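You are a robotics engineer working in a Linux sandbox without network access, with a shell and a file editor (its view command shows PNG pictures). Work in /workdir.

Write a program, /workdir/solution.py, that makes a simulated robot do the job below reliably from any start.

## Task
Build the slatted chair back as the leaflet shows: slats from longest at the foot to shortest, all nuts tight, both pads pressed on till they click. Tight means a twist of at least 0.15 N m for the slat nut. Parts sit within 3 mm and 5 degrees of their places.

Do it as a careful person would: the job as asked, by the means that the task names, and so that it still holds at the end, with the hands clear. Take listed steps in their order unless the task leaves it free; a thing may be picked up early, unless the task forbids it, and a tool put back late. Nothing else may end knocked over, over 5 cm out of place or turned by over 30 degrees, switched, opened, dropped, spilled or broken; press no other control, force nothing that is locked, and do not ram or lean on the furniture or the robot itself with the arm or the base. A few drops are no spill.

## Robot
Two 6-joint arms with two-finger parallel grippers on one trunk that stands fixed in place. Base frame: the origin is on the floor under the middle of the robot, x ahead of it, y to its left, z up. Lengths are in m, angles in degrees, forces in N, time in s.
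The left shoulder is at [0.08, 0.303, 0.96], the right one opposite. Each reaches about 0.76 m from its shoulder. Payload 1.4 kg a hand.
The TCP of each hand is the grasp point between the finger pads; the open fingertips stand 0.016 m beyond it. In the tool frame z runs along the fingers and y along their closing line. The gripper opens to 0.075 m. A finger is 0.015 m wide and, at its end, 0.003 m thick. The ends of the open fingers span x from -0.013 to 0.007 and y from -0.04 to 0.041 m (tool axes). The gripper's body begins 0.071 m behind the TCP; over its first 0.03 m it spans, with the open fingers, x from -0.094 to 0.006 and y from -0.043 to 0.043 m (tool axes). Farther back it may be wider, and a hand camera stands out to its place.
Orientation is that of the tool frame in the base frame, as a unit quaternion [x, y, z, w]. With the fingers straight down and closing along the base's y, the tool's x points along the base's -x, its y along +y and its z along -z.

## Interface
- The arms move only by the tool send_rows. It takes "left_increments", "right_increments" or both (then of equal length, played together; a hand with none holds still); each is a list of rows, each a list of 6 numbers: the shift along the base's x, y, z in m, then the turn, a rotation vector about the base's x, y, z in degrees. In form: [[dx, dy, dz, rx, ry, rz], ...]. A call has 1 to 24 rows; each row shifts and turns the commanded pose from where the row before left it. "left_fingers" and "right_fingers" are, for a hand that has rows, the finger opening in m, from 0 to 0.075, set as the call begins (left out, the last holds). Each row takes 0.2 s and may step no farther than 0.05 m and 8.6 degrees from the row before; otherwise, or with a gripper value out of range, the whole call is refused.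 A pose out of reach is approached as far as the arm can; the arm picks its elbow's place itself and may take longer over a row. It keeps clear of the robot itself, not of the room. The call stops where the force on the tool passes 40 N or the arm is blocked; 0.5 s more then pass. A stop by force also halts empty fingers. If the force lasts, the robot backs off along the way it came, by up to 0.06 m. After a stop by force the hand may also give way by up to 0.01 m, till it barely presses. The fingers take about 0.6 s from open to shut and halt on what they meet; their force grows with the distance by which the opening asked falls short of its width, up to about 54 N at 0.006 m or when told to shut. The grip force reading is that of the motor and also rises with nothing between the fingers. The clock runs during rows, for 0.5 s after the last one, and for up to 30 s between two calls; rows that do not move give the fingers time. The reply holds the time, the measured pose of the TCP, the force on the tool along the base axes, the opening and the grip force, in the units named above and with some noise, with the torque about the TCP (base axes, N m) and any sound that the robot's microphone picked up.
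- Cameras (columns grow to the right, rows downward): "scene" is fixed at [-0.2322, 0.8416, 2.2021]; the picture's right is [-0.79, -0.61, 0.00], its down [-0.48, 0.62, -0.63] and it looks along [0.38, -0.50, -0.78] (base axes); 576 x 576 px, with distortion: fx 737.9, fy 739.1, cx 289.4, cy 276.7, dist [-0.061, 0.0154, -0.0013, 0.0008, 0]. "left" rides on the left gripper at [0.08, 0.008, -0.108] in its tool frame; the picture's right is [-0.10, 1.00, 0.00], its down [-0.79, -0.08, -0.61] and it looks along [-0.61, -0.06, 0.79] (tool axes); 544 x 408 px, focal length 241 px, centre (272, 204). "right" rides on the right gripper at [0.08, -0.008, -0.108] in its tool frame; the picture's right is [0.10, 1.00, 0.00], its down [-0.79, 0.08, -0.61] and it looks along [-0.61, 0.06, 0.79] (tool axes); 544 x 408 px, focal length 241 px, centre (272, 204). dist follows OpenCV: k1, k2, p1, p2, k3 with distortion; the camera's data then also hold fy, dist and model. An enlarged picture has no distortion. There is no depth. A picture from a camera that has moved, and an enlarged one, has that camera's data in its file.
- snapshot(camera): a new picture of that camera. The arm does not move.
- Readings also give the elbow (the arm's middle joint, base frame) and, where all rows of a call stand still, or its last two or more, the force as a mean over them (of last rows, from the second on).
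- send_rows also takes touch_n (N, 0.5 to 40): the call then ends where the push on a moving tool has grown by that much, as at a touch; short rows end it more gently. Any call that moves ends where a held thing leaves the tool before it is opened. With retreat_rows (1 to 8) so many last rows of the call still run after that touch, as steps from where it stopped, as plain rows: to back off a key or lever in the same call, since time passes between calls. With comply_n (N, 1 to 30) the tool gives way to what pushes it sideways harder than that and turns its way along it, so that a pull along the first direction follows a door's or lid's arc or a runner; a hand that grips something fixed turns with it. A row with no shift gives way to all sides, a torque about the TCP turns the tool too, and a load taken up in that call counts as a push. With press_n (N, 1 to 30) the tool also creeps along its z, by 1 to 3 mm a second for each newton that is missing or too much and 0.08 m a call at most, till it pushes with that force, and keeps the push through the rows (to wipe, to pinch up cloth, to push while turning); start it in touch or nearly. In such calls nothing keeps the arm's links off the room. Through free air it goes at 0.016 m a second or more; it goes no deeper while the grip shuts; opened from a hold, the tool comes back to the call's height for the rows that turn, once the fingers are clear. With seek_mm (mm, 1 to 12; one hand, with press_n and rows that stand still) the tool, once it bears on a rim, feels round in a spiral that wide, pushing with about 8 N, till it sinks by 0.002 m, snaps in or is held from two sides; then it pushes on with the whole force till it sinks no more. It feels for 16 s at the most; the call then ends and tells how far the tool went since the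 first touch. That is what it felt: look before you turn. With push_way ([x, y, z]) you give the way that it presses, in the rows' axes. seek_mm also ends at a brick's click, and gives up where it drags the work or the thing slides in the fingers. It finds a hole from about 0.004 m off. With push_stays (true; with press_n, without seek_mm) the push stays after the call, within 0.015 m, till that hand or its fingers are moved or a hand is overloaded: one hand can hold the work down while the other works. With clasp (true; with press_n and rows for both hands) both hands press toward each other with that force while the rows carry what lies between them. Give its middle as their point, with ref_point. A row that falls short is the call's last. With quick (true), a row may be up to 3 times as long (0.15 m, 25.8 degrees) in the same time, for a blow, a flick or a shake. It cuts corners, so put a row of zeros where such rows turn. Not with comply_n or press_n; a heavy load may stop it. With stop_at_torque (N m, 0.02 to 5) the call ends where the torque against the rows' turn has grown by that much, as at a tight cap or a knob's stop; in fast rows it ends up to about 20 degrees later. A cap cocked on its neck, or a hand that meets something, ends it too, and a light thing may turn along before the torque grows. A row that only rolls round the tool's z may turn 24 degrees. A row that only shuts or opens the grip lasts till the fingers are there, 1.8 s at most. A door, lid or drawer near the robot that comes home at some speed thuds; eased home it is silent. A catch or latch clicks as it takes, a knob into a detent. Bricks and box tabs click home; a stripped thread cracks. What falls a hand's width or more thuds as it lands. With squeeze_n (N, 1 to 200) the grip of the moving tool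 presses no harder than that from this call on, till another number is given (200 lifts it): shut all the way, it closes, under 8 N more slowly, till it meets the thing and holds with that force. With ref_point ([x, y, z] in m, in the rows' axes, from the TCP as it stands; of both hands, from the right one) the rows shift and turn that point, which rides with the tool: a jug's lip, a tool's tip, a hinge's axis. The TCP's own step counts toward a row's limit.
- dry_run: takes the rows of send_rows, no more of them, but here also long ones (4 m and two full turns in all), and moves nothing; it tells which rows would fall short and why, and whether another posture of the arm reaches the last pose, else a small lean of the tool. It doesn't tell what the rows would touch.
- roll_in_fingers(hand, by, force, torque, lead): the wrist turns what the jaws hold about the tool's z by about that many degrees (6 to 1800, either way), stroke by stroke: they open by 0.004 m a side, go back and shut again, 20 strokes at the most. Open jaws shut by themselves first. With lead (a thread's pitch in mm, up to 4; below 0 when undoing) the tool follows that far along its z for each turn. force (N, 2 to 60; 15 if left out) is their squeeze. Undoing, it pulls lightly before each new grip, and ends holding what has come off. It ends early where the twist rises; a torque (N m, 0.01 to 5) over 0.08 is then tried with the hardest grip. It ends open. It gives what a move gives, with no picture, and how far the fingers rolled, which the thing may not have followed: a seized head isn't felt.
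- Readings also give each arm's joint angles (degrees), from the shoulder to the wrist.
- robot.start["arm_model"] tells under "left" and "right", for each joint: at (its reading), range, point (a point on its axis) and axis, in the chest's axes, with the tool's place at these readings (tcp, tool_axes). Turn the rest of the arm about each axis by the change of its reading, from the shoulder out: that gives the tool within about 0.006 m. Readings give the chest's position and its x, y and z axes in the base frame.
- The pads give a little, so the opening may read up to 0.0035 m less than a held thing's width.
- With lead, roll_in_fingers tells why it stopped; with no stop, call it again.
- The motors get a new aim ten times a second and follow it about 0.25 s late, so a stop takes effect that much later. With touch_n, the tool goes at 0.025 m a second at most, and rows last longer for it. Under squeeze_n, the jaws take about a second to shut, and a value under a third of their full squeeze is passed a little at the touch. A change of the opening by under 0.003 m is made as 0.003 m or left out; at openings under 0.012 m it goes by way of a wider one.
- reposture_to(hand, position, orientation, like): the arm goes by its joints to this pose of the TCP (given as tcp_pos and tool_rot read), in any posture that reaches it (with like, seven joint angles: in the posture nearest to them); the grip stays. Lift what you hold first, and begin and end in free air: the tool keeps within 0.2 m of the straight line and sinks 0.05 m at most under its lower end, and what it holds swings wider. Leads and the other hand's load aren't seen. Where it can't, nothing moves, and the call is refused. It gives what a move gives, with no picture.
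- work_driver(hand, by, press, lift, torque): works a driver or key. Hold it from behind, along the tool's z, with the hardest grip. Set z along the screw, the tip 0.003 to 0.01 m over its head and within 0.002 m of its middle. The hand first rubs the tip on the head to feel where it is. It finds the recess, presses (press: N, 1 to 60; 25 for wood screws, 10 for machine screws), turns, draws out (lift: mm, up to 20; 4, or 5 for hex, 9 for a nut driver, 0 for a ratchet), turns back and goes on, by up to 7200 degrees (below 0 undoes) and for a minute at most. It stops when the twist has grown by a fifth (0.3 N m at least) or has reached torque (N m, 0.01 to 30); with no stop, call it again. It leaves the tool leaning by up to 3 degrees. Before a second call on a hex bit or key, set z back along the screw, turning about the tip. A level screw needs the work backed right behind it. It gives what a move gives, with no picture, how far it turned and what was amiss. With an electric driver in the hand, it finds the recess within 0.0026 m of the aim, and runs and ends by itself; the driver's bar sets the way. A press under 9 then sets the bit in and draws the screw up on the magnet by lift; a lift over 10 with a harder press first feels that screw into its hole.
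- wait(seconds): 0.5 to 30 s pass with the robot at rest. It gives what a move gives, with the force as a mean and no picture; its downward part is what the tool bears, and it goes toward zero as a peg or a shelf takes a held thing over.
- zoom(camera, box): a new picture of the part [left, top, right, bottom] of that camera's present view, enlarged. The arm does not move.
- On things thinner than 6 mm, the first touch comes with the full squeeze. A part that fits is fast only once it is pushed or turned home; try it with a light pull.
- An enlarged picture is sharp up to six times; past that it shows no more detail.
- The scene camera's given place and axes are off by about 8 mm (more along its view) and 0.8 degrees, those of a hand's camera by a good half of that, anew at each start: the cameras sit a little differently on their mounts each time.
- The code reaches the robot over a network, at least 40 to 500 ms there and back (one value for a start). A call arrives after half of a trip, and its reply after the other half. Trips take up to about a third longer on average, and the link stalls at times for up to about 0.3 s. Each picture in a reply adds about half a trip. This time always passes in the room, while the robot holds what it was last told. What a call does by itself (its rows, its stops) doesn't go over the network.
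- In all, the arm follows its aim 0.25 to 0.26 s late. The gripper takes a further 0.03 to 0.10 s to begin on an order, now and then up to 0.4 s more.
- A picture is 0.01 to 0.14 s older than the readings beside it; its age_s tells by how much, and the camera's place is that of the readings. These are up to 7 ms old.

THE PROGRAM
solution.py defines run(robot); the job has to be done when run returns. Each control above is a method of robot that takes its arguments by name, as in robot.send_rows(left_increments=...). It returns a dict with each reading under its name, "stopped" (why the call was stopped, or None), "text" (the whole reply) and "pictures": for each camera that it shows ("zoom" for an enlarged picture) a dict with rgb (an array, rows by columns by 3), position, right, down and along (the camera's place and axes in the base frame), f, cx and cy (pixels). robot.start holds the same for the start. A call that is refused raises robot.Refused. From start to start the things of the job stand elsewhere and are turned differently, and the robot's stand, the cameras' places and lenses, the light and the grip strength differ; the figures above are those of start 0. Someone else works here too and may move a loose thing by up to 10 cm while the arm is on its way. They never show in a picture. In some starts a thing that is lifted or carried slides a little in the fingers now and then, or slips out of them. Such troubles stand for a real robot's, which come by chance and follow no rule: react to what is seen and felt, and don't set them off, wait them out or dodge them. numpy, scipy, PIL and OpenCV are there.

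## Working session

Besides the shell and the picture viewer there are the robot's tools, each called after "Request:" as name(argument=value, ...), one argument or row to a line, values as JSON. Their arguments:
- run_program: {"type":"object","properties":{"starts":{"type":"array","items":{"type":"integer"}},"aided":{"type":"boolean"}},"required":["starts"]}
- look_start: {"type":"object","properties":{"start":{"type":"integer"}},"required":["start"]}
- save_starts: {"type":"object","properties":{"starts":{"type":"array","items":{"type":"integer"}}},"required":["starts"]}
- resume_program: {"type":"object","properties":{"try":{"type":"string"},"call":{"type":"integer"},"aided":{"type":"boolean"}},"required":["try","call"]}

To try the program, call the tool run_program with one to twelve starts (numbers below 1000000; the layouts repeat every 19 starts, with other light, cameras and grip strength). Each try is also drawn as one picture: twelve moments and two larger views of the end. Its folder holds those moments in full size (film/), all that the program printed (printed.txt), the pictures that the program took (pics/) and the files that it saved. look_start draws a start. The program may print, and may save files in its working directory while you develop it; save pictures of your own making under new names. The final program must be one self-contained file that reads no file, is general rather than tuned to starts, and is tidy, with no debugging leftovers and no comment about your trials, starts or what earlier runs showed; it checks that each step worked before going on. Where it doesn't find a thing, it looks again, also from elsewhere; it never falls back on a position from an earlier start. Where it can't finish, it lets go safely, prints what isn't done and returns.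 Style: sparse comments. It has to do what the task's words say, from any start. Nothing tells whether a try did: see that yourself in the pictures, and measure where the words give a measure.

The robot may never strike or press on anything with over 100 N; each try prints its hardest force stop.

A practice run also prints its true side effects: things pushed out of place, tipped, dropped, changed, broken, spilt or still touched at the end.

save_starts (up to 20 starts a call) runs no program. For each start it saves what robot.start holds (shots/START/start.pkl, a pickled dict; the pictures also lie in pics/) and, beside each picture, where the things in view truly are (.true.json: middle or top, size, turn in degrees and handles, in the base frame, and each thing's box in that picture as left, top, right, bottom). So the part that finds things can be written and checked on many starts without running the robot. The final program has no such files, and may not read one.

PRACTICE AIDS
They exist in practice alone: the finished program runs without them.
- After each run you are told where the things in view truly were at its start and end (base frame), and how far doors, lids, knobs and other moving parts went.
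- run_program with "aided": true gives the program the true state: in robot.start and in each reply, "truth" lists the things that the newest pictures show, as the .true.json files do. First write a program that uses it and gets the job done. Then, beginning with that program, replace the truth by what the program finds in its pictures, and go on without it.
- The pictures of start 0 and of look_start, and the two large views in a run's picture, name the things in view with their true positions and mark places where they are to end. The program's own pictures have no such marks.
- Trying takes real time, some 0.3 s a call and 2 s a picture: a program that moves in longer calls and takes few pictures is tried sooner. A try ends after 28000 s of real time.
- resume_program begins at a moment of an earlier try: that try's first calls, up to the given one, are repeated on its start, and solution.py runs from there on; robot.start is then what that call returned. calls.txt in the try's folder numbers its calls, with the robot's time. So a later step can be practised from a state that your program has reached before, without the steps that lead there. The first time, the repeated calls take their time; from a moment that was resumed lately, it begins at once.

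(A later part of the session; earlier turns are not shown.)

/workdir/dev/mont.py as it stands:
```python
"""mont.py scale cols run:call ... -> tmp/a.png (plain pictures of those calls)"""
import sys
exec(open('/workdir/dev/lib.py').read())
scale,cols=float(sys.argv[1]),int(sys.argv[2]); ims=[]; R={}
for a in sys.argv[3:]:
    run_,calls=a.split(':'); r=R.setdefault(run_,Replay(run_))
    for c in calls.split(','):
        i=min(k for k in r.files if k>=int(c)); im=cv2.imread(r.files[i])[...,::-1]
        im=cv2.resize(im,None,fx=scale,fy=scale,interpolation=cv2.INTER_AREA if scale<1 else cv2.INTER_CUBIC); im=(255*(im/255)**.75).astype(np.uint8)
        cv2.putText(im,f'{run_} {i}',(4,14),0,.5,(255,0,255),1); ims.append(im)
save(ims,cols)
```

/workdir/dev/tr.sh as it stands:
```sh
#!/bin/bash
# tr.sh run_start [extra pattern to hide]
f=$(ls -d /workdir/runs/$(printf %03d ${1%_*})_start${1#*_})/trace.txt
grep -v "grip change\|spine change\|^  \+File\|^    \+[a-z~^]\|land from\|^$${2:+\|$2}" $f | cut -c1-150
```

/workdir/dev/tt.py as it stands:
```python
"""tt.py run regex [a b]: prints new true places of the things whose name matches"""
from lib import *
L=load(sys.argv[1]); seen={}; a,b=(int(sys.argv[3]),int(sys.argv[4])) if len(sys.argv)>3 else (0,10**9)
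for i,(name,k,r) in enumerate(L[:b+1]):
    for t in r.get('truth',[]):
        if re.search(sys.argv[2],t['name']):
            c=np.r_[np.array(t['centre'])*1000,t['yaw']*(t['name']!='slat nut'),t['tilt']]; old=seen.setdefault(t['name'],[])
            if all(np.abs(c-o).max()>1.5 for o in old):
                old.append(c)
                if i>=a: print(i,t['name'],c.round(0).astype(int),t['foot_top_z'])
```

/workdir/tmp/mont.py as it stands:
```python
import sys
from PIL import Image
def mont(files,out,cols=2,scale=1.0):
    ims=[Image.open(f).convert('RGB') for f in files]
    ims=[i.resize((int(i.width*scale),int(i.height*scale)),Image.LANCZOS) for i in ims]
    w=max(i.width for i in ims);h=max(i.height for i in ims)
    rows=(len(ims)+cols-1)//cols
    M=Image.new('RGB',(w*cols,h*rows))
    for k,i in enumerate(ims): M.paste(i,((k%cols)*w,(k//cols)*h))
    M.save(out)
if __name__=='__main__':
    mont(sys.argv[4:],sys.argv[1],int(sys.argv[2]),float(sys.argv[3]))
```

Request:
run_program(
  starts=[42,47,48,49,51,53,55,38,41,50,44,52],
  aided=true,
)

```text
start 42: the program ran to its end; ended at 1386 s after 593 calls; force stops 0; side effects: none; picture: runs/040_start42/film.png
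truly, at the start (base frame, m): backrest spine middle [0.36, 0.034, 0.764], turned -90.0 degrees; rubber buffer middle [0.309, -0.245, 0.751], turned 125.0 degrees; extra long slat middle [0.36, 0.269, 0.778], turned -90.0 degrees; rubber buffer middle [0.283, -0.31, 0.746], turned 104.0 degrees; long slat middle [0.36, 0.479, 0.774], turned -90.0 degrees; rubber buffer middle [0.273, -0.183, 0.746], turned -9.0 degrees; medium slat middle [0.36, 0.409, 0.772], turned -90.0 degrees; rubber buffer middle [0.298, -0.395, 0.746], turned -17.0 degrees; short slat middle [0.36, 0.339, 0.769], turned -90.0 degrees; slat nut middle [0.423, -0.205, 0.762], turned -90.0 degrees; slat nut middle [0.423, -0.269, 0.762], turned -90.0 degrees; slat nut middle [0.423, -0.333, 0.762], turned -90.0 degrees; slat nut middle [0.39, -0.421, 0.756], turned -102.0 degrees; lumbar pad middle [0.497, -0.241, 0.763], turned 0.0 degrees; lumbar pad middle [0.497, -0.361, 0.763], turned 0.0 degrees; buffer board middle [0.435, -0.301, 0.751], turned -90.0 degrees
truly, at the end (base frame, m): backrest spine middle [0.346, 0.035, 0.764], turned -91.0 degrees; extra long slat middle [0.371, 0.268, 0.781], turned -90.0 degrees; rubber buffer middle [0.348, 0.123, 0.762], turned -91.0 degrees; long slat middle [0.36, 0.479, 0.774], turned -90.0 degrees; rubber buffer middle [0.344, -0.117, 0.762], turned -90.0 degrees; medium slat middle [0.36, 0.409, 0.772], turned -90.0 degrees; rubber buffer middle [0.347, 0.043, 0.762], turned 89.0 degrees; short slat middle [0.36, 0.339, 0.769], turned -90.0 degrees; slat nut middle [0.423, -0.205, 0.762], turned -90.0 degrees; slat nut middle [0.423, -0.269, 0.762], turned -90.0 degrees; slat nut middle [0.423, -0.333, 0.762], turned -90.0 degrees; slat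 nut middle [0.39, -0.421, 0.756], turned -102.0 degrees; lumbar pad middle [0.497, -0.241, 0.763], turned 0.0 degrees; lumbar pad middle [0.497, -0.361, 0.763], turned 0.0 degrees; slat board middle [0.36, 0.374, 0.753], turned -90.0 degrees; buffer board middle [0.435, -0.301, 0.751], turned -90.0 degrees
Trying again: the extra long slat slipped out of the left hand.
Trying again: no extra long slat is to be seen within reach.
Trying again: no extra long slat is to be seen within reach.
Trying again: no extra long slat is to be seen within reach.
Trying again: no extra long slat is to be seen within reach.
Trying again: no extra long slat is to be seen within reach.
Trying again: no extra long slat is to be seen within reach.
FAILED Trouble('it went wrong too often')

start 47: the program ran to its end; ended at 2512 s after 1754 calls; force stops 0; side effects: none; picture: runs/040_start47/film.png
truly, at the start (base frame, m): backrest spine middle [0.36, 0.105, 0.764], turned -90.0 degrees; rubber buffer middle [0.279, -0.117, 0.746], turned -47.0 degrees; extra long slat middle [0.36, 0.34, 0.778], turned -90.0 degrees; rubber buffer middle [0.269, -0.18, 0.746], turned -32.0 degrees; long slat middle [0.36, 0.55, 0.774], turned -90.0 degrees; rubber buffer middle [0.358, -0.328, 0.755], turned 25.0 degrees; medium slat middle [0.36, 0.48, 0.772], turned -90.0 degrees; rubber buffer middle [0.285, -0.28, 0.746], turned 167.0 degrees; short slat middle [0.36, 0.41, 0.769], turned -90.0 degrees; slat nut middle [0.422, -0.143, 0.762], turned -87.0 degrees; slat nut middle [0.426, -0.206, 0.762], turned -87.0 degrees; slat nut middle [0.43, -0.27, 0.762], turned -87.0 degrees; slat nut middle [0.434, -0.334, 0.762], turned -87.0 degrees; lumbar pad middle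 [0.498, -0.174, 0.763], turned 3.0 degrees; lumbar pad middle [0.505, -0.294, 0.763], turned 3.0 degrees; backrest leaflet middle [0.652, 0.107, 0.873], turned -88.0 degrees
truly, at the end (base frame, m): backrest spine middle [0.353, 0.102, 0.764], turned -91.0 degrees; rubber buffer middle [0.353, 0.111, 0.762], turned 89.0 degrees; extra long slat middle [0.354, 0.191, 0.785], turned -91.0 degrees; rubber buffer middle [0.352, -0.049, 0.762], turned -91.0 degrees; long slat middle [0.353, 0.111, 0.781], turned -90.0 degrees; rubber buffer middle [0.352, 0.031, 0.762], turned 89.0 degrees; medium slat middle [0.353, 0.031, 0.779], turned -90.0 degrees; rubber buffer middle [0.354, 0.191, 0.762], turned -91.0 degrees; short slat middle [0.352, -0.049, 0.776], turned -90.0 degrees; slat nut middle [0.351, -0.049, 0.783], turned -45.0 degrees; slat nut middle [0.352, 0.031, 0.783], turned -43.0 degrees; slat nut middle [0.353, 0.111, 0.783], turned -45.0 degrees; slat nut middle [0.354, 0.191, 0.783], turned -2.0 degrees; lumbar pad middle [0.429, 0.189, 0.803], turned 89.0 degrees; lumbar pad middle [0.279, 0.193, 0.803], turned -91.0 degrees; slat board middle [0.36, 0.445, 0.753], turned -90.0 degrees
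Trying again: the medium slat slipped out of the left hand.
Trying again: the nut does not go on.

start 48: the program ran to its end; ended at 2633 s after 1553 calls; force stops 0; side effects: none; picture: runs/040_start48/film.png
truly, at the start (base frame, m): backrest spine middle [0.431, -0.037, 0.764], turned -90.0 degrees; rubber buffer middle [0.394, -0.295, 0.753], turned 170.0 degrees; extra long slat middle [0.431, 0.198, 0.778], turned -90.0 degrees; rubber buffer middle [0.337, -0.47, 0.746], turned -31.0 degrees; long slat middle [0.431, 0.408, 0.774], turned -90.0 degrees; rubber buffer middle [0.393, -0.394, 0.753], turned -48.0 degrees; medium slat middle [0.431, 0.338, 0.772], turned -90.0 degrees; rubber buffer middle [0.336, -0.322, 0.746], turned -50.0 degrees; short slat middle [0.431, 0.268, 0.769], turned -90.0 degrees; slat nut middle [0.494, -0.275, 0.762], turned -90.0 degrees; slat nut middle [0.494, -0.339, 0.762], turned -90.0 degrees; slat nut middle [0.494, -0.403, 0.762], turned -90.0 degrees; slat nut middle [0.494, -0.467, 0.762], turned -90.0 degrees; lumbar pad middle [0.568, -0.311, 0.763], turned 0.0 degrees; lumbar pad middle [0.568, -0.431, 0.763], turned 0.0 degrees; slat board middle [0.431, 0.303, 0.753], turned -90.0 degrees
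truly, at the end (base frame, m): backrest spine middle [0.353, -0.036, 0.764], turned -90.0 degrees; rubber buffer middle [0.353, -0.028, 0.762], turned -91.0 degrees; extra long slat middle [0.354, 0.052, 0.785], turned -90.0 degrees; rubber buffer middle [0.354, -0.108, 0.762], turned 90.0 degrees; long slat middle [0.353, -0.027, 0.781], turned -91.0 degrees; rubber buffer middle [0.353, -0.187, 0.762], turned -90.0 degrees; medium slat middle [0.353, -0.107, 0.779], turned -90.0 degrees; rubber buffer middle [0.353, 0.052, 0.762], turned 90.0 degrees; short slat middle [0.353, -0.188, 0.776], turned 90.0 degrees; slat nut middle [0.353, -0.187, 0.783], turned -90.0 degrees; slat nut middle [0.353, -0.027, 0.783], turned -45.0 degrees; slat nut middle [0.353, -0.107, 0.783], turned -45.0 degrees; slat nut middle [0.353, 0.053, 0.783], turned -45.0 degrees; lumbar pad middle [0.429, 0.053, 0.803], turned -89.0 degrees; lumbar pad middle [0.279, 0.052, 0.803], turned -91.0 degrees; slat board middle [0.431, 0.303, 0.753], turned -90.0 degrees

start 49: the program ran to its end; ended at 1581 s after 637 calls; force stops 0; side effects: none; picture: runs/040_start49/film.png
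truly, at the start (base frame, m): backrest spine middle [0.466, 0.069, 0.764], turned -90.0 degrees; rubber buffer middle [0.376, -0.217, 0.746], turned -149.0 degrees; extra long slat middle [0.466, 0.304, 0.778], turned -90.0 degrees; rubber buffer middle [0.496, -0.348, 0.755], turned 95.0 degrees; long slat middle [0.466, 0.514, 0.774], turned -90.0 degrees; rubber buffer middle [0.411, -0.279, 0.746], turned -144.0 degrees; medium slat middle [0.466, 0.444, 0.772], turned -90.0 degrees; rubber buffer middle [0.374, -0.341, 0.746], turned -107.0 degrees; short slat middle [0.466, 0.374, 0.769], turned -90.0 degrees; slat nut middle [0.529, -0.169, 0.762], turned -90.0 degrees; slat nut middle [0.529, -0.233, 0.762], turned -90.0 degrees; slat nut middle [0.529, -0.297, 0.762], turned -90.0 degrees; slat nut middle [0.458, -0.408, 0.752], turned 132.0 degrees; lumbar pad middle [0.603, -0.205, 0.763], turned 0.0 degrees; lumbar pad middle [0.603, -0.325, 0.763], turned 0.0 degrees; buffer board middle [0.541, -0.265, 0.751], turned -90.0 degrees
truly, at the end (base frame, m): backrest spine middle [0.363, 0.066, 0.764], turned -90.0 degrees; rubber buffer middle [0.363, -0.086, 0.762], turned -90.0 degrees; extra long slat middle [0.478, 0.305, 0.781], turned -89.0 degrees; rubber buffer middle [0.364, 0.154, 0.762], turned -90.0 degrees; long slat middle [0.466, 0.514, 0.774], turned -90.0 degrees; rubber buffer middle [0.363, -0.006, 0.762], turned -90.0 degrees; medium slat middle [0.466, 0.444, 0.772], turned -90.0 degrees; rubber buffer middle [0.363, 0.075, 0.762], turned -90.0 degrees; short slat middle [0.466, 0.374, 0.769], turned -90.0 degrees; slat nut middle [0.529, -0.169, 0.762], turned -90.0 degrees; slat nut middle [0.529, -0.233, 0.762], turned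 -90.0 degrees; slat nut middle [0.529, -0.297, 0.762], turned -90.0 degrees; slat nut middle [0.458, -0.408, 0.752], turned 132.0 degrees; lumbar pad middle [0.603, -0.205, 0.763], turned 0.0 degrees; lumbar pad middle [0.603, -0.325, 0.763], turned 0.0 degrees; slat board middle [0.466, 0.409, 0.753], turned -90.0 degrees
Trying again: the extra long slat slipped out of the left hand.
Trying again: no extra long slat is to be seen within reach.
Trying again: no extra long slat is to be seen within reach.
Trying again: no extra long slat is to be seen within reach.
Trying again: no extra long slat is to be seen within reach.
Trying again: no extra long slat is to be seen within reach.
Trying again: no extra long slat is to be seen within reach.
FAILED Trouble('it went wrong too often')

start 51: the program ran to its end; ended at 1759 s after 724 calls; force stops 0; side effects: none; picture: runs/040_start51/film.png
truly, at the start (base frame, m): backrest spine middle [0.395, -0.001, 0.764], turned -90.0 degrees; rubber buffer middle [0.301, -0.223, 0.746], turned 164.0 degrees; extra long slat middle [0.395, 0.234, 0.778], turned -90.0 degrees; rubber buffer middle [0.356, -0.29, 0.753], turned 132.0 degrees; long slat middle [0.395, 0.444, 0.774], turned -90.0 degrees; rubber buffer middle [0.297, -0.422, 0.746], turned 150.0 degrees; medium slat middle [0.395, 0.374, 0.772], turned -90.0 degrees; rubber buffer middle [0.348, -0.355, 0.751], turned -66.0 degrees; short slat middle [0.395, 0.304, 0.769], turned -90.0 degrees; slat nut middle [0.458, -0.24, 0.762], turned -90.0 degrees; slat nut middle [0.458, -0.304, 0.762], turned -90.0 degrees; slat nut middle [0.458, -0.368, 0.762], turned -90.0 degrees; slat nut middle [0.458, -0.432, 0.762], turned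 -90.0 degrees; lumbar pad middle [0.532, -0.276, 0.763], turned 0.0 degrees; lumbar pad middle [0.532, -0.396, 0.763], turned 0.0 degrees; slat board middle [0.395, 0.339, 0.753], turned -90.0 degrees
truly, at the end (base frame, m): backrest spine middle [0.341, -0.003, 0.764], turned -90.0 degrees; rubber buffer middle [0.341, 0.085, 0.762], turned -89.0 degrees; extra long slat middle [0.341, 0.086, 0.785], turned -90.0 degrees; rubber buffer middle [0.342, -0.075, 0.762], turned 91.0 degrees; long slat middle [0.395, 0.444, 0.774], turned -90.0 degrees; rubber buffer middle [0.342, 0.005, 0.762], turned -90.0 degrees; medium slat middle [0.342, 0.005, 0.779], turned -90.0 degrees; rubber buffer middle [0.342, -0.154, 0.762], turned -90.0 degrees; short slat middle [0.395, 0.304, 0.769], turned -90.0 degrees; slat nut middle [0.458, -0.24, 0.762], turned -90.0 degrees; slat nut middle [0.458, -0.304, 0.762], turned -90.0 degrees; slat nut middle [0.458, -0.368, 0.762], turned -90.0 degrees; slat nut middle [0.458, -0.432, 0.762], turned -90.0 degrees; lumbar pad middle [0.532, -0.276, 0.763], turned 0.0 degrees; lumbar pad middle [0.532, -0.396, 0.763], turned 0.0 degrees; slat board middle [0.395, 0.339, 0.753], turned -90.0 degrees
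Trying again: the extra long slat slipped out of the left hand.
Trying again: no medium slat is to be seen within reach.
Trying again: no medium slat is to be seen within reach.
Trying again: no medium slat is to be seen within reach.
Trying again: no medium slat is to be seen within reach.
Trying again: no medium slat is to be seen within reach.
Trying again: no medium slat is to be seen within reach.
Trying again: no medium slat is to be seen within reach.
FAILED Trouble('it went wrong too often')

start 53: the program ran to its end; ended at 2745 s after 1786 calls; force stops 0; side effects: none; picture: runs/040_start53/film.png
truly, at the start (base frame, m): backrest spine middle [0.394, -0.003, 0.764], turned -91.0 degrees; rubber buffer middle [0.304, -0.24, 0.746], turned 46.0 degrees; extra long slat middle [0.395, 0.234, 0.778], turned -90.0 degrees; rubber buffer middle [0.362, -0.318, 0.754], turned 87.0 degrees; long slat middle [0.395, 0.444, 0.774], turned -90.0 degrees; rubber buffer middle [0.305, -0.377, 0.746], turned -165.0 degrees; medium slat middle [0.395, 0.374, 0.772], turned -90.0 degrees; rubber buffer middle [0.339, -0.435, 0.746], turned 100.0 degrees; short slat middle [0.395, 0.304, 0.769], turned -90.0 degrees; slat nut middle [0.458, -0.24, 0.762], turned -90.0 degrees; slat nut middle [0.458, -0.304, 0.762], turned -90.0 degrees; slat nut middle [0.458, -0.368, 0.762], turned -90.0 degrees; slat nut middle [0.438, -0.468, 0.751], turned 125.0 degrees; lumbar pad middle [0.532, -0.276, 0.763], turned 0.0 degrees; lumbar pad middle [0.532, -0.396, 0.763], turned 0.0 degrees; slat board middle [0.395, 0.339, 0.753], turned -90.0 degrees
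truly, at the end (base frame, m): backrest spine middle [0.336, -0.005, 0.764], turned -91.0 degrees; rubber buffer middle [0.336, 0.003, 0.762], turned 89.0 degrees; extra long slat middle [0.338, 0.084, 0.785], turned -92.0 degrees; rubber buffer middle [0.333, -0.156, 0.762], turned 89.0 degrees; long slat middle [0.336, 0.003, 0.781], turned -91.0 degrees; rubber buffer middle [0.335, -0.076, 0.762], turned -91.0 degrees; medium slat middle [0.335, -0.076, 0.779], turned -91.0 degrees; short slat middle [0.333, -0.156, 0.776], turned -91.0 degrees; slat nut middle [0.334, -0.076, 0.783], turned -47.0 degrees; slat nut middle [0.336, 0.004, 0.783], turned -45.0 degrees; slat nut middle [0.337, 0.084, 0.783], turned -46.0 degrees; slat nut middle [0.333, -0.156, 0.783], turned -89.0 degrees; lumbar pad middle [0.413, 0.081, 0.803], turned -92.0 degrees; lumbar pad middle [0.263, 0.086, 0.803], turned 88.0 degrees; slat board middle [0.395, 0.339, 0.753], turned -90.0 degrees; buffer board middle [0.47, -0.336, 0.751], turned -90.0 degrees
Trying again: the extra long slat does not go on.
Trying again: the nut does not go on.

start 55: the program ran to its end; ended at 3082 s after 2163 calls; force stops 0; side effects: none; picture: runs/040_start55/film.png
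truly, at the start (base frame, m): backrest spine middle [0.431, -0.037, 0.764], turned -90.0 degrees; rubber buffer middle [0.383, -0.37, 0.751], turned -39.0 degrees; extra long slat middle [0.431, 0.198, 0.778], turned -90.0 degrees; rubber buffer middle [0.373, -0.286, 0.746], turned -142.0 degrees; long slat middle [0.431, 0.408, 0.774], turned -90.0 degrees; rubber buffer middle [0.352, -0.438, 0.746], turned 54.0 degrees; medium slat middle [0.431, 0.338, 0.772], turned -90.0 degrees; rubber buffer middle [0.431, -0.467, 0.755], turned -90.0 degrees; short slat middle [0.431, 0.268, 0.769], turned -90.0 degrees; slat nut middle [0.494, -0.275, 0.762], turned -90.0 degrees; slat nut middle [0.494, -0.339, 0.762], turned -90.0 degrees; slat nut middle [0.494, -0.403, 0.762], turned -90.0 degrees; slat nut middle [0.494, -0.467, 0.762], turned -90.0 degrees; lumbar pad middle [0.568, -0.311, 0.763], turned 0.0 degrees; lumbar pad middle [0.568, -0.431, 0.763], turned 0.0 degrees; slat board middle [0.431, 0.303, 0.753], turned -90.0 degrees
truly, at the end (base frame, m): backrest spine middle [0.341, -0.04, 0.764], turned -91.0 degrees; rubber buffer middle [0.34, -0.111, 0.762], turned -94.0 degrees; extra long slat middle [0.343, 0.049, 0.785], turned -92.0 degrees; rubber buffer middle [0.341, -0.032, 0.762], turned -91.0 degrees; long slat middle [0.341, -0.032, 0.781], turned -91.0 degrees; medium slat middle [0.34, -0.111, 0.779], turned -94.0 degrees; rubber buffer middle [0.338, -0.191, 0.762], turned -94.0 degrees; short slat middle [0.338, -0.191, 0.776], turned 87.0 degrees; slat nut middle [0.341, -0.031, 0.783], turned -47.0 degrees; slat nut middle [0.338, -0.191, 0.783], turned -90.0 degrees; slat nut middle [0.34, -0.111, 0.783], turned -46.0 degrees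; slat nut middle [0.343, 0.049, 0.783], turned 0.0 degrees; lumbar pad middle [0.418, 0.045, 0.803], turned 89.0 degrees; lumbar pad middle [0.268, 0.052, 0.803], turned -93.0 degrees; buffer board middle [0.504, -0.372, 0.751], turned -90.0 degrees; slat board middle [0.431, 0.303, 0.753], turned -90.0 degrees
Trying again: the fingers do not get down beside the buffer.
Trying again: the left arm was stopped on its way.
Trying again: the buffer does not go on.
Trying again: the fingers did not close on the nut.
Trying again: the spine is not where it was.
Trying again: the fingers did not close on the nut.
Trying again: the fingers did not close on the nut.

start 38: the program ran to its end; ended at 2252 s after 1610 calls; force stops 0; side effects: none; picture: runs/040_start38/film.png
truly, at the start (base frame, m): backrest spine middle [0.431, -0.107, 0.764], turned -90.0 degrees; rubber buffer middle [0.367, -0.435, 0.746], turned -90.0 degrees; extra long slat middle [0.431, 0.128, 0.778], turned -90.0 degrees; rubber buffer middle [0.357, -0.541, 0.746], turned -58.0 degrees; long slat middle [0.431, 0.338, 0.774], turned -90.0 degrees; rubber buffer middle [0.431, -0.474, 0.755], turned -90.0 degrees; medium slat middle [0.431, 0.268, 0.772], turned -90.0 degrees; rubber buffer middle [0.35, -0.339, 0.746], turned 82.0 degrees; short slat middle [0.431, 0.198, 0.769], turned -90.0 degrees; slat nut middle [0.494, -0.346, 0.762], turned -90.0 degrees; slat nut middle [0.494, -0.41, 0.762], turned -90.0 degrees; slat nut middle [0.494, -0.474, 0.762], turned -90.0 degrees; slat nut middle [0.494, -0.538, 0.762], turned -90.0 degrees; lumbar pad middle [0.568, -0.382, 0.763], turned 0.0 degrees; lumbar pad middle [0.568, -0.502, 0.763], turned 0.0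 degrees; slat board middle [0.431, 0.233, 0.753], turned -90.0 degrees
truly, at the end (base frame, m): backrest spine middle [0.349, -0.107, 0.764], turned -91.0 degrees; rubber buffer middle [0.348, -0.179, 0.762], turned -92.0 degrees; extra long slat middle [0.35, -0.018, 0.785], turned -90.0 degrees; rubber buffer middle [0.35, -0.019, 0.762], turned 89.0 degrees; long slat middle [0.349, -0.099, 0.781], turned -91.0 degrees; rubber buffer middle [0.347, -0.259, 0.762], turned -93.0 degrees; medium slat middle [0.348, -0.179, 0.779], turned 88.0 degrees; rubber buffer middle [0.349, -0.098, 0.762], turned 90.0 degrees; short slat middle [0.347, -0.258, 0.776], turned -93.0 degrees; slat nut middle [0.349, -0.098, 0.783], turned -47.0 degrees; slat nut middle [0.347, -0.258, 0.783], turned -91.0 degrees; slat nut middle [0.348, -0.178, 0.783], turned -46.0 degrees; slat nut middle [0.35, -0.018, 0.783], turned 0.0 degrees; lumbar pad middle [0.425, -0.019, 0.803], turned -89.0 degrees; lumbar pad middle [0.275, -0.018, 0.803], turned 87.0 degrees; buffer board middle [0.505, -0.442, 0.751], turned -90.0 degrees
Trying again: the spine is not where it was.
Trying again: the spine is not where it was.

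start 41: the program ran to its end; ended at 2398 s after 1581 calls; force stops 0; side effects: none; picture: runs/040_start41/film.png
truly, at the start (base frame, m): backrest spine middle [0.466, -0.072, 0.764], turned -90.0 degrees; rubber buffer middle [0.371, -0.496, 0.746], turned 73.0 degrees; extra long slat middle [0.466, 0.163, 0.778], turned -90.0 degrees; rubber buffer middle [0.367, -0.345, 0.746], turned 179.0 degrees; long slat middle [0.466, 0.373, 0.774], turned -90.0 degrees; rubber buffer middle [0.395, -0.429, 0.746], turned 131.0 degrees; medium slat middle [0.466, 0.303, 0.772], turned -90.0 degrees; rubber buffer middle [0.466, -0.503, 0.755], turned -90.0 degrees; short slat middle [0.466, 0.233, 0.769], turned -90.0 degrees; slat nut middle [0.529, -0.311, 0.762], turned -90.0 degrees; slat nut middle [0.529, -0.375, 0.762], turned -90.0 degrees; slat nut middle [0.529, -0.439, 0.762], turned -90.0 degrees; slat nut middle [0.529, -0.503, 0.762], turned -90.0 degrees; lumbar pad middle [0.603, -0.347, 0.763], turned 0.0 degrees; lumbar pad middle [0.603, -0.467, 0.763], turned 0.0 degrees; slat board middle [0.466, 0.268, 0.753], turned -90.0 degrees
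truly, at the end (base frame, m): backrest spine middle [0.329, -0.072, 0.764], turned -91.0 degrees; rubber buffer middle [0.327, -0.224, 0.762], turned 89.0 degrees; extra long slat middle [0.33, 0.016, 0.785], turned -90.0 degrees; rubber buffer middle [0.328, -0.144, 0.762], turned -90.0 degrees; long slat middle [0.329, -0.063, 0.781], turned -90.0 degrees; rubber buffer middle [0.329, -0.064, 0.762], turned -91.0 degrees; medium slat middle [0.328, -0.143, 0.779], turned -90.0 degrees; rubber buffer middle [0.33, 0.016, 0.762], turned -90.0 degrees; short slat middle [0.327, -0.223, 0.776], turned -90.0 degrees; slat nut middle [0.327, -0.223, 0.783], turned -40.0 degrees; slat nut middle [0.328, -0.143, 0.783], turned -46.0 degrees; slat nut middle [0.329, -0.063, 0.783], turned -46.0 degrees; slat nut middle [0.33, 0.017, 0.783], turned -136.0 degrees; lumbar pad middle [0.405, 0.016, 0.803], turned -91.0 degrees; lumbar pad middle [0.255, 0.017, 0.803], turned -93.0 degrees; buffer board middle [0.54, -0.407, 0.751], turned -90.0 degrees

start 50: the program ran to its end; ended at 2539 s after 1524 calls; force stops 0; side effects: none; picture: runs/040_start50/film.png
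truly, at the start (base frame, m): backrest spine middle [0.395, -0.072, 0.764], turned -90.0 degrees; rubber buffer middle [0.312, -0.371, 0.746], turned 12.0 degrees; extra long slat middle [0.395, 0.163, 0.778], turned -90.0 degrees; rubber buffer middle [0.346, -0.312, 0.746], turned 100.0 degrees; long slat middle [0.395, 0.373, 0.774], turned -90.0 degrees; rubber buffer middle [0.352, -0.433, 0.752], turned 17.0 degrees; medium slat middle [0.395, 0.303, 0.772], turned -90.0 degrees; rubber buffer middle [0.395, -0.503, 0.755], turned -90.0 degrees; short slat middle [0.395, 0.233, 0.769], turned -90.0 degrees; slat nut middle [0.458, -0.311, 0.762], turned -90.0 degrees; slat nut middle [0.458, -0.375, 0.762], turned -90.0 degrees; slat nut middle [0.458, -0.439, 0.762], turned -90.0 degrees; slat nut middle [0.458, -0.503, 0.762], turned -90.0 degrees; lumbar pad middle [0.532, -0.347, 0.763], turned 0.0 degrees; lumbar pad middle [0.532, -0.467, 0.763], turned 0.0 degrees; slat board middle [0.395, 0.268, 0.753], turned -90.0 degrees
truly, at the end (base frame, m): backrest spine middle [0.351, -0.074, 0.764], turned -91.0 degrees; rubber buffer middle [0.351, -0.145, 0.762], turned 88.0 degrees; extra long slat middle [0.353, 0.015, 0.785], turned -90.0 degrees; rubber buffer middle [0.353, 0.015, 0.762], turned 90.0 degrees; long slat middle [0.352, -0.065, 0.781], turned -93.0 degrees; rubber buffer middle [0.35, -0.225, 0.762], turned 87.0 degrees; medium slat middle [0.351, -0.145, 0.779], turned -93.0 degrees; rubber buffer middle [0.352, -0.065, 0.762], turned 87.0 degrees; short slat middle [0.35, -0.225, 0.776], turned -93.0 degrees; slat nut middle [0.35, -0.225, 0.783], turned -89.0 degrees; slat nut middle [0.352, -0.065, 0.783], turned -46.0 degrees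; slat nut middle [0.351, -0.145, 0.783], turned -46.0 degrees; slat nut middle [0.353, 0.015, 0.783], turned 0.0 degrees; lumbar pad middle [0.278, 0.015, 0.803], turned 88.0 degrees; lumbar pad middle [0.428, 0.015, 0.803], turned 92.0 degrees; buffer board middle [0.47, -0.406, 0.751], turned -90.0 degrees

start 44: the program ran to its end; ended at 2194 s after 1476 calls; force stops 0; side effects: none; picture: runs/040_start44/film.png
truly, at the start (base frame, m): backrest spine middle [0.501, 0.034, 0.764], turned -90.0 degrees; rubber buffer middle [0.412, -0.188, 0.746], turned 66.0 degrees; extra long slat middle [0.501, 0.269, 0.778], turned -90.0 degrees; rubber buffer middle [0.404, -0.373, 0.746], turned 85.0 degrees; long slat middle [0.501, 0.479, 0.774], turned -90.0 degrees; rubber buffer middle [0.442, -0.312, 0.746], turned -38.0 degrees; medium slat middle [0.501, 0.409, 0.772], turned -90.0 degrees; rubber buffer middle [0.501, -0.397, 0.755], turned -90.0 degrees; short slat middle [0.501, 0.339, 0.769], turned -90.0 degrees; slat nut middle [0.564, -0.205, 0.762], turned -90.0 degrees; slat nut middle [0.564, -0.269, 0.762], turned -90.0 degrees; slat nut middle [0.564, -0.333, 0.762], turned -90.0 degrees; slat nut middle [0.564, -0.397, 0.762], turned -90.0 degrees; lumbar pad middle [0.638, -0.241, 0.763], turned 0.0 degrees; lumbar pad middle [0.638, -0.361, 0.763], turned 0.0 degrees; slat board middle [0.501, 0.374, 0.753], turned -90.0 degrees
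truly, at the end (base frame, m): backrest spine middle [0.356, 0.032, 0.764], turned -90.0 degrees; rubber buffer middle [0.357, -0.12, 0.762], turned 90.0 degrees; extra long slat middle [0.356, 0.12, 0.785], turned -90.0 degrees; rubber buffer middle [0.357, -0.04, 0.762], turned 90.0 degrees; long slat middle [0.356, 0.041, 0.781], turned -90.0 degrees; rubber buffer middle [0.356, 0.12, 0.762], turned 90.0 degrees; medium slat middle [0.357, -0.039, 0.779], turned -90.0 degrees; rubber buffer middle [0.356, 0.04, 0.762], turned -89.0 degrees; short slat middle [0.357, -0.119, 0.776], turned -90.0 degrees; slat nut middle [0.356, 0.12, 0.783], turned -90.0 degrees; slat nut middle [0.356, 0.04, 0.783], turned -39.0 degrees; slat nut middle [0.357, -0.12, 0.783], turned -46.0 degrees; slat nut middle [0.356, -0.04, 0.783], turned -45.0 degrees; lumbar pad middle [0.431, 0.12, 0.803], turned 90.0 degrees; lumbar pad middle [0.281, 0.12, 0.803], turned 90.0 degrees; slat board middle [0.501, 0.374, 0.753], turned -90.0 degrees

start 52: the program ran to its end; ended at 2533 s after 1726 calls; force stops 0; side effects: none; picture: runs/040_start52/film.png
truly, at the start (base frame, m): backrest spine middle [0.428, 0.103, 0.764], turned -88.0 degrees; rubber buffer middle [0.373, -0.228, 0.746], turned 125.0 degrees; extra long slat middle [0.431, 0.34, 0.778], turned -90.0 degrees; rubber buffer middle [0.419, -0.187, 0.755], turned -44.0 degrees; long slat middle [0.431, 0.55, 0.774], turned -90.0 degrees; rubber buffer middle [0.373, -0.132, 0.746], turned -49.0 degrees; medium slat middle [0.431, 0.48, 0.772], turned -90.0 degrees; rubber buffer middle [0.349, -0.322, 0.746], turned 16.0 degrees; short slat middle [0.431, 0.41, 0.769], turned -90.0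 degrees; slat nut middle [0.494, -0.134, 0.762], turned -90.0 degrees; slat nut middle [0.494, -0.198, 0.762], turned -90.0 degrees; slat nut middle [0.494, -0.262, 0.762], turned -90.0 degrees; slat nut middle [0.494, -0.326, 0.762], turned -90.0 degrees; lumbar pad middle [0.588, -0.138, 0.763], turned -138.0 degrees; lumbar pad middle [0.568, -0.29, 0.763], turned 0.0 degrees; slat board middle [0.431, 0.445, 0.753], turned -90.0 degrees
truly, at the end (base frame, m): backrest spine middle [0.337, 0.098, 0.764], turned -88.0 degrees; rubber buffer middle [0.343, -0.053, 0.762], turned 93.0 degrees; extra long slat middle [0.333, 0.186, 0.785], turned -86.0 degrees; long slat middle [0.336, 0.106, 0.781], turned -90.0 degrees; rubber buffer middle [0.336, 0.106, 0.762], turned -91.0 degrees; medium slat middle [0.34, 0.026, 0.779], turned -87.0 degrees; rubber buffer middle [0.34, 0.026, 0.762], turned 93.0 degrees; short slat middle [0.343, -0.053, 0.776], turned -87.0 degrees; slat nut middle [0.333, 0.186, 0.783], turned -89.0 degrees; slat nut middle [0.339, 0.026, 0.783], turned -43.0 degrees; slat nut middle [0.336, 0.106, 0.783], turned -42.0 degrees; slat nut middle [0.342, -0.054, 0.783], turned -88.0 degrees; lumbar pad middle [0.259, 0.18, 0.803], turned -84.0 degrees; lumbar pad middle [0.408, 0.192, 0.803], turned 93.0 degrees; slat board middle [0.431, 0.445, 0.753], turned -90.0 degrees
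Trying again: the right hand does not reach.
Trying again: the spine is not where it was.
```

```bash
cd /workdir; for s in 42 49 51; do echo "--- $s"; dev/tr.sh 40_$s | awk '/===== extra long/{f=1} f' | head -34; done
```

```text
--- 42
 252  420.3 ===== extra long slat
 255  428.7 look left [347.67 376.26] from [ 271.    339.5  1018.22] yaw 90.2 slope 0.3
 256  428.7 recognise extra long slat 0.71 n 998 [340.66 282.94 770.9 ] yaw 1.6 slope 0.7 moved [ 0.66 -0.06  1.72  0.44  0.58  1.59]
 256  428.7 plan [340.66 282.94 770.9 ] yaw 1.6 slope 0.7 cost 0.3 ('left', 'tool yaw 2 tilt 0 lean 0')
 259  435.7 recognise extra long slat 0.71 n 591 [342.96 281.73 769.75] yaw 1.7 slope 0.7 moved [ 2.3  -1.21 -1.14  0.22 -0.25  0.13]
 259  435.7 plan [342.96 281.73 769.75] yaw 1.7 slope 0.7 cost 0.3 ('left', 'tool yaw 2 tilt 0 lean 1')
 261  439.8 pushed: miss [ 0.28  0.08  0.   -0.03 -0.02 -0.08] force [-0.03  0.48  1.25]
 262  441.5 grasp left miss [ 0.37  0.13 -0.12  0.05 -0.06  0.1 ] width 39.4
 263  441.5    ! ['stopped in row 6 (left hand): the held thing left the tool; the commanded pose is now the measured one']
 263  443.2 TROUBLE in go : the extra long slat slipped out of the left hand
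 263  443.2 recover
 267  447.0 ===== extra long slat
 269  451.9 look left [346.88 281.61] from [ 309.4   212.03 1021.83] yaw 91.0 slope 13.0
 272  462.8 look left [277.67 316.26] from [ 274.04  337.24 1018.28] yaw -90.3 slope 0.5
 274  467.8 look left [382.59 397.99] from [ 329.87  397.72 1019.66] yaw -45.5 slope 0.2
 276  474.4 look left [513.26 261.08] from [501.5  248.12 922.24] yaw 45.4 slope 10.3
 278  481.3 look left [346.83 246.35] from [ 260.16  293.38 1018.76] yaw -44.8 slope 9.9
 280  486.7 look left [296.63 449.33] from [295.69 452.21 967.75] yaw -89.8 slope 0.2
 283  496.6 look left [498.8  517.69] from [439.74 453.45 914.43] yaw 91.0 slope 21.2
 285  500.8 look left [332.01 495.46] from [330.97 502.12 916.36] yaw 90.7 slope 0.7
 288  509.9 look left [482.1  404.33] from [478.96 406.48 970.85] yaw -89.8 slope 0.4
 290  515.6 look left [382.45 523.06] from [ 280.98  574.53 1018.34] yaw -46.7 slope 21.1
 292  522.4 look left [208.64 512.75] from [200.52 463.08 968.77] yaw 45.1 slope 7.6
 294  527.8 look left [447.67 316.26] from [277.25 310.34 971.03] yaw 0.0 slope 20.0
 296  534.9 look left [296.99 302.77] from [296.61 303.29 969.71] yaw -89.8 slope 0.5
 298  539.6 look left [246.64 247.44] from [ 236.86  256.31 1017.87] yaw -45.2 slope 0.6
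 300  544.1 look left [285.53 395.99] from [ 199.88  371.14 1020.05] yaw -45.3 slope 0.6
 302  549.1 look left [277.67 136.26] from [ 246.17  179.1  1019.49] yaw -90.2 slope 0.2
 304  555.5 look left [447.67 136.26] from [ 253.84  175.35 1017.66] yaw -0.0 slope 20.0
 307  565.8 look right [ 654.43 -511.57] from [ 504.1  -440.26  972.19] yaw -90.2 slope 13.1
 309  570.5 look left [277.67 496.26] from [ 213.14  447.58 1018.99] yaw 90.1 slope 8.2
 311  575.3 look left [447.67 496.26] from [ 333.32  353.47 1018.17] yaw 91.0 slope 20.9
 314  585.3 look right [277.67 -43.74] from [ 240.91 -185.02 1020.65] yaw 89.4 slope 20.0
 316  589.8 look right [447.67 -43.74] from [ 371.26 -142.36 1013.6 ] yaw 89.8 slope 10.2
--- 49
 236  437.9 ===== extra long slat
 239  446.2 look left [434.5  394.88] from [ 234.21  392.61 1020.35] yaw 2.1 slope 21.7
 240  446.2 recognise extra long slat 0.70 n 1196 [436.97 299.81 770.43] yaw -0.5 slope 0.8 moved [ 4.12 -0.2  -4.86  0.76  0.28 -0.52]
 240  446.2 plan [436.97 299.81 770.43] yaw -0.5 slope 0.8 cost 0.3 ('left', 'tool yaw -1 tilt 0 lean 1')
 243  452.5 recognise extra long slat 0.72 n 620 [437.89 300.17 771.05] yaw -0.4 slope 0.7 moved [ 0.92  0.36  0.62 -0.23  0.18  0.09]
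 243  452.5 plan [437.89 300.17 771.05] yaw -0.4 slope 0.7 cost 0.2 ('left', 'tool yaw -0 tilt 0 lean 1')
 245  456.6 pushed: miss [ 1.38 -1.79  1.4  -0.3  -0.36 -0.15] force [-0.11 -0.17  0.97]
 247  459.0 landed    [ 0.8  -0.52  1.37  0.14 -0.18 -0.1 ] pulses 1 [-1.87 -0.13  0.63]
 248  460.2 grasp left miss [ 0.87 -0.4   1.37  0.18 -0.17 -0.09] width 39.4
 249  460.2    ! ['stopped in row 7 (left hand): the held thing left the tool; the commanded pose is now the measured one']
 249  461.9 TROUBLE in go : the extra long slat slipped out of the left hand
 249  461.9 recover
 253  465.7 ===== extra long slat
 255  469.4 look left [440.96 299.41] from [ 272.28  326.1  1020.26] yaw 1.3 slope 21.9
 257  476.1 look right [ 700.09 -497.39] from [ 537.26 -396.71  972.49] yaw -91.5 slope 21.9
 259  482.8 look left [364.5  334.88] from [ 228.88  306.62 1018.72] yaw 90.0 slope 0.2
 261  489.6 look left [534.5  334.88] from [ 327.99  325.71 1016.  ] yaw 0.7 slope 19.5
 263  496.4 look left [325.04 325.71] from [320.7  362.78 966.49] yaw -90.4 slope 10.2
 265  502.9 look left [358.06 395.63] from [277.2  359.46 918.48] yaw -1.6 slope 21.2
 266  502.9 recognise extra long slat none at [464.79 485.16 749.29] yaw 20.0 slope 0.0 best 0.27
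 267  502.9 recognise extra long slat none at [459.45 524.1  749.29] yaw 0.0 slope 0.0 best 0.40
 269  510.2 look left [475.78 334.28] from [ 392.51  367.3  1017.67] yaw -44.6 slope 10.0
 272  519.0 look left [391.23 474.86] from [396.37 398.96 965.02] yaw 88.9 slope 19.6
 274  523.5 look left [425.49 535.85] from [428.78 496.87 970.72] yaw 90.3 slope 10.3
 277  532.5 look left [464.79 485.16] from [ 346.47  547.41 1014.74] yaw -46.5 slope 21.1
 279  537.7 look left [318.86 533.77] from [222.32 498.75 968.44] yaw -0.4 slope 20.0
 281  543.9 look left [347.92 217.07] from [ 331.06  228.69 1018.43] yaw -44.7 slope 0.1
 283  550.0 look left [489.83 415.94] from [483.89 432.45 919.8 ] yaw 44.7 slope 7.8
 285  556.9 look left [438.93 273.5 ] from [318.67 308.76 969.52] yaw -45.8 slope 21.8
 287  562.4 look left [601.47 305.85] from [532.55 308.3  971.02] yaw -89.9 slope 8.4
 289  568.0 look left [277.81 293.94] from [271.58 303.24 968.71] yaw -90.1 slope 0.0
 291  572.2 look left [364.5  154.88] from [ 285.46  206.98 1016.9 ] yaw -90.1 slope 0.4
 293  579.0 look left [534.5  154.88] from [ 329.72  210.43 1017.46] yaw 1.0 slope 21.0
 295  584.4 look left [387.7  340.04] from [248.62 372.94 968.85] yaw -45.1 slope 20.0
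--- 51
 242  428.5 ===== extra long slat
 245  437.1 look left [391.57 327.6 ] from [259.74 319.31 915.79] yaw 0.3 slope 20.4
 246  437.1 recognise extra long slat none at [415.18 459.19 744.73] yaw 0.0 slope 0.0 best 0.44
 247  437.1 recognise extra long slat none at [393.8  231.32 764.73] yaw -3.0 slope 0.0 best 0.70
 249  446.2 look left [415.18 459.19] from [419.26 465.6  913.74] yaw 89.6 slope 0.3
 250  446.2 recognise extra long slat none at [392.37 448.8  744.73] yaw 0.0 slope 0.0 best 0.49
 253  457.3 look left [393.8  231.32] from [392.42 234.76 960.76] yaw -89.2 slope 0.4
 254  457.3 recognise extra long slat 0.74 n 1168 [393.11 233.69 766.78] yaw -0.2 slope 0.8 moved [-0.89  1.69  2.05  0.72  0.3  -0.19]
 254  457.3 plan [393.11 233.69 766.78] yaw -0.2 slope 0.8 cost 0.5 ('left', 'tool yaw -0 tilt 0 lean 1')
 257  464.4 recognise extra long slat 0.73 n 607 [394.21 233.71 765.66] yaw -0.3 slope 0.5 moved [ 1.09  0.03 -1.12 -0.24 -0.04 -0.11]
 257  464.4 plan [394.21 233.71 765.66] yaw -0.3 slope 0.5 cost 0.3 ('left', 'tool yaw -0 tilt 0 lean 0')
 259  469.0 pushed: miss [ 0.23  0.53  0.45  0.23 -0.23 -0.1 ] force [0.34 0.12 0.75]
 260  470.8 grasp left miss [ 0.15  0.27  0.37  0.08 -0.22 -0.02] width 39.4
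 261  470.8    ! ['stopped in row 7 (left hand): the held thing left the tool; the commanded pose is now the measured one']
 261  472.7 TROUBLE in go : the extra long slat slipped out of the left hand
 261  472.7 recover
 265  476.8 ===== extra long slat
 267  480.1 look left [398.33 233.26] from [269.81 250.32 916.59] yaw 0.3 slope 20.5
 268  480.1 recognise extra long slat none at [422.67 416.21 744.73] yaw 20.0 slope 0.0 best 0.35
 270  488.1 look left [278.3  249.38] from [277.73 252.75 962.21] yaw -89.8 slope 0.3
 272  492.9 look left [248.38 200.7 ] from [212.76 217.6  963.37] yaw -45.2 slope 0.4
 274  498.9 look left [332.09 348.73] from [ 265.38  349.54 1011.48] yaw -0.6 slope 9.5
 276  505.9 look left [363.03 421.54] from [324.6  341.6  962.93] yaw 90.6 slope 19.7
 279  515.7 look left [321.57 267.6 ] from [ 285.11  287.21 1013.6 ] yaw -89.9 slope 8.3
 280  515.7 recognise extra long slat 0.73 n 1205 [395.6  233.79 771.43] yaw -0.6 slope 12.0 moved [-4.77  8.61 26.71  0.56 11.99 -4.63]
 280  515.7 plan [395.6  233.79 771.43] yaw -0.6 slope 12.0 cost 2.1 ('left', 'tool yaw -1 tilt -16 lean 1')
 283  523.8 recognise extra long slat 0.73 n 644 [396.47 233.78 771.63] yaw -0.7 slope 12.8 moved [ 0.86 -0.01  0.2  -0.11  0.77 -0.03]
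 283  523.8 plan [396.47 233.78 771.63] yaw -0.7 slope 12.8 cost 2.5 ('left', 'tool yaw -1 tilt 0 lean 1')
 285  529.0 pushed: miss [-0.1   0.91  0.03  0.01 -0.36  0.13] force [0.13 0.25 0.5 ]
 286  530.8 grasp left miss [-0.12  0.92 -0.18  0.01 -0.4   0.03] width 39.4
 289  533.1 insert left
 292  536.9 sight: part at [-3.81  0.02 48.29  0.46  0.88]
 295  543.1 pushed: miss [-1.97 -0.13 -0.18  0.1   0.14 -0.18] force [ 0.07 -0.24 -0.19]
 297  543.1 sight: part at [-1.16  0.37  4.14 -0.16 -0.04]
```

```bash
cd /workdir && python3 dev/mont.py 1 3 40_42:255,269,278 40_49:239,255,261 && python3 dev/tt.py 40_42 "extra long" | head -20
```

```text
0 extra long slat [360 269 778 -90   0] [0.761, 0.794]
263 extra long slat [371 268 781 -90  13] [0.728, 0.835]
```

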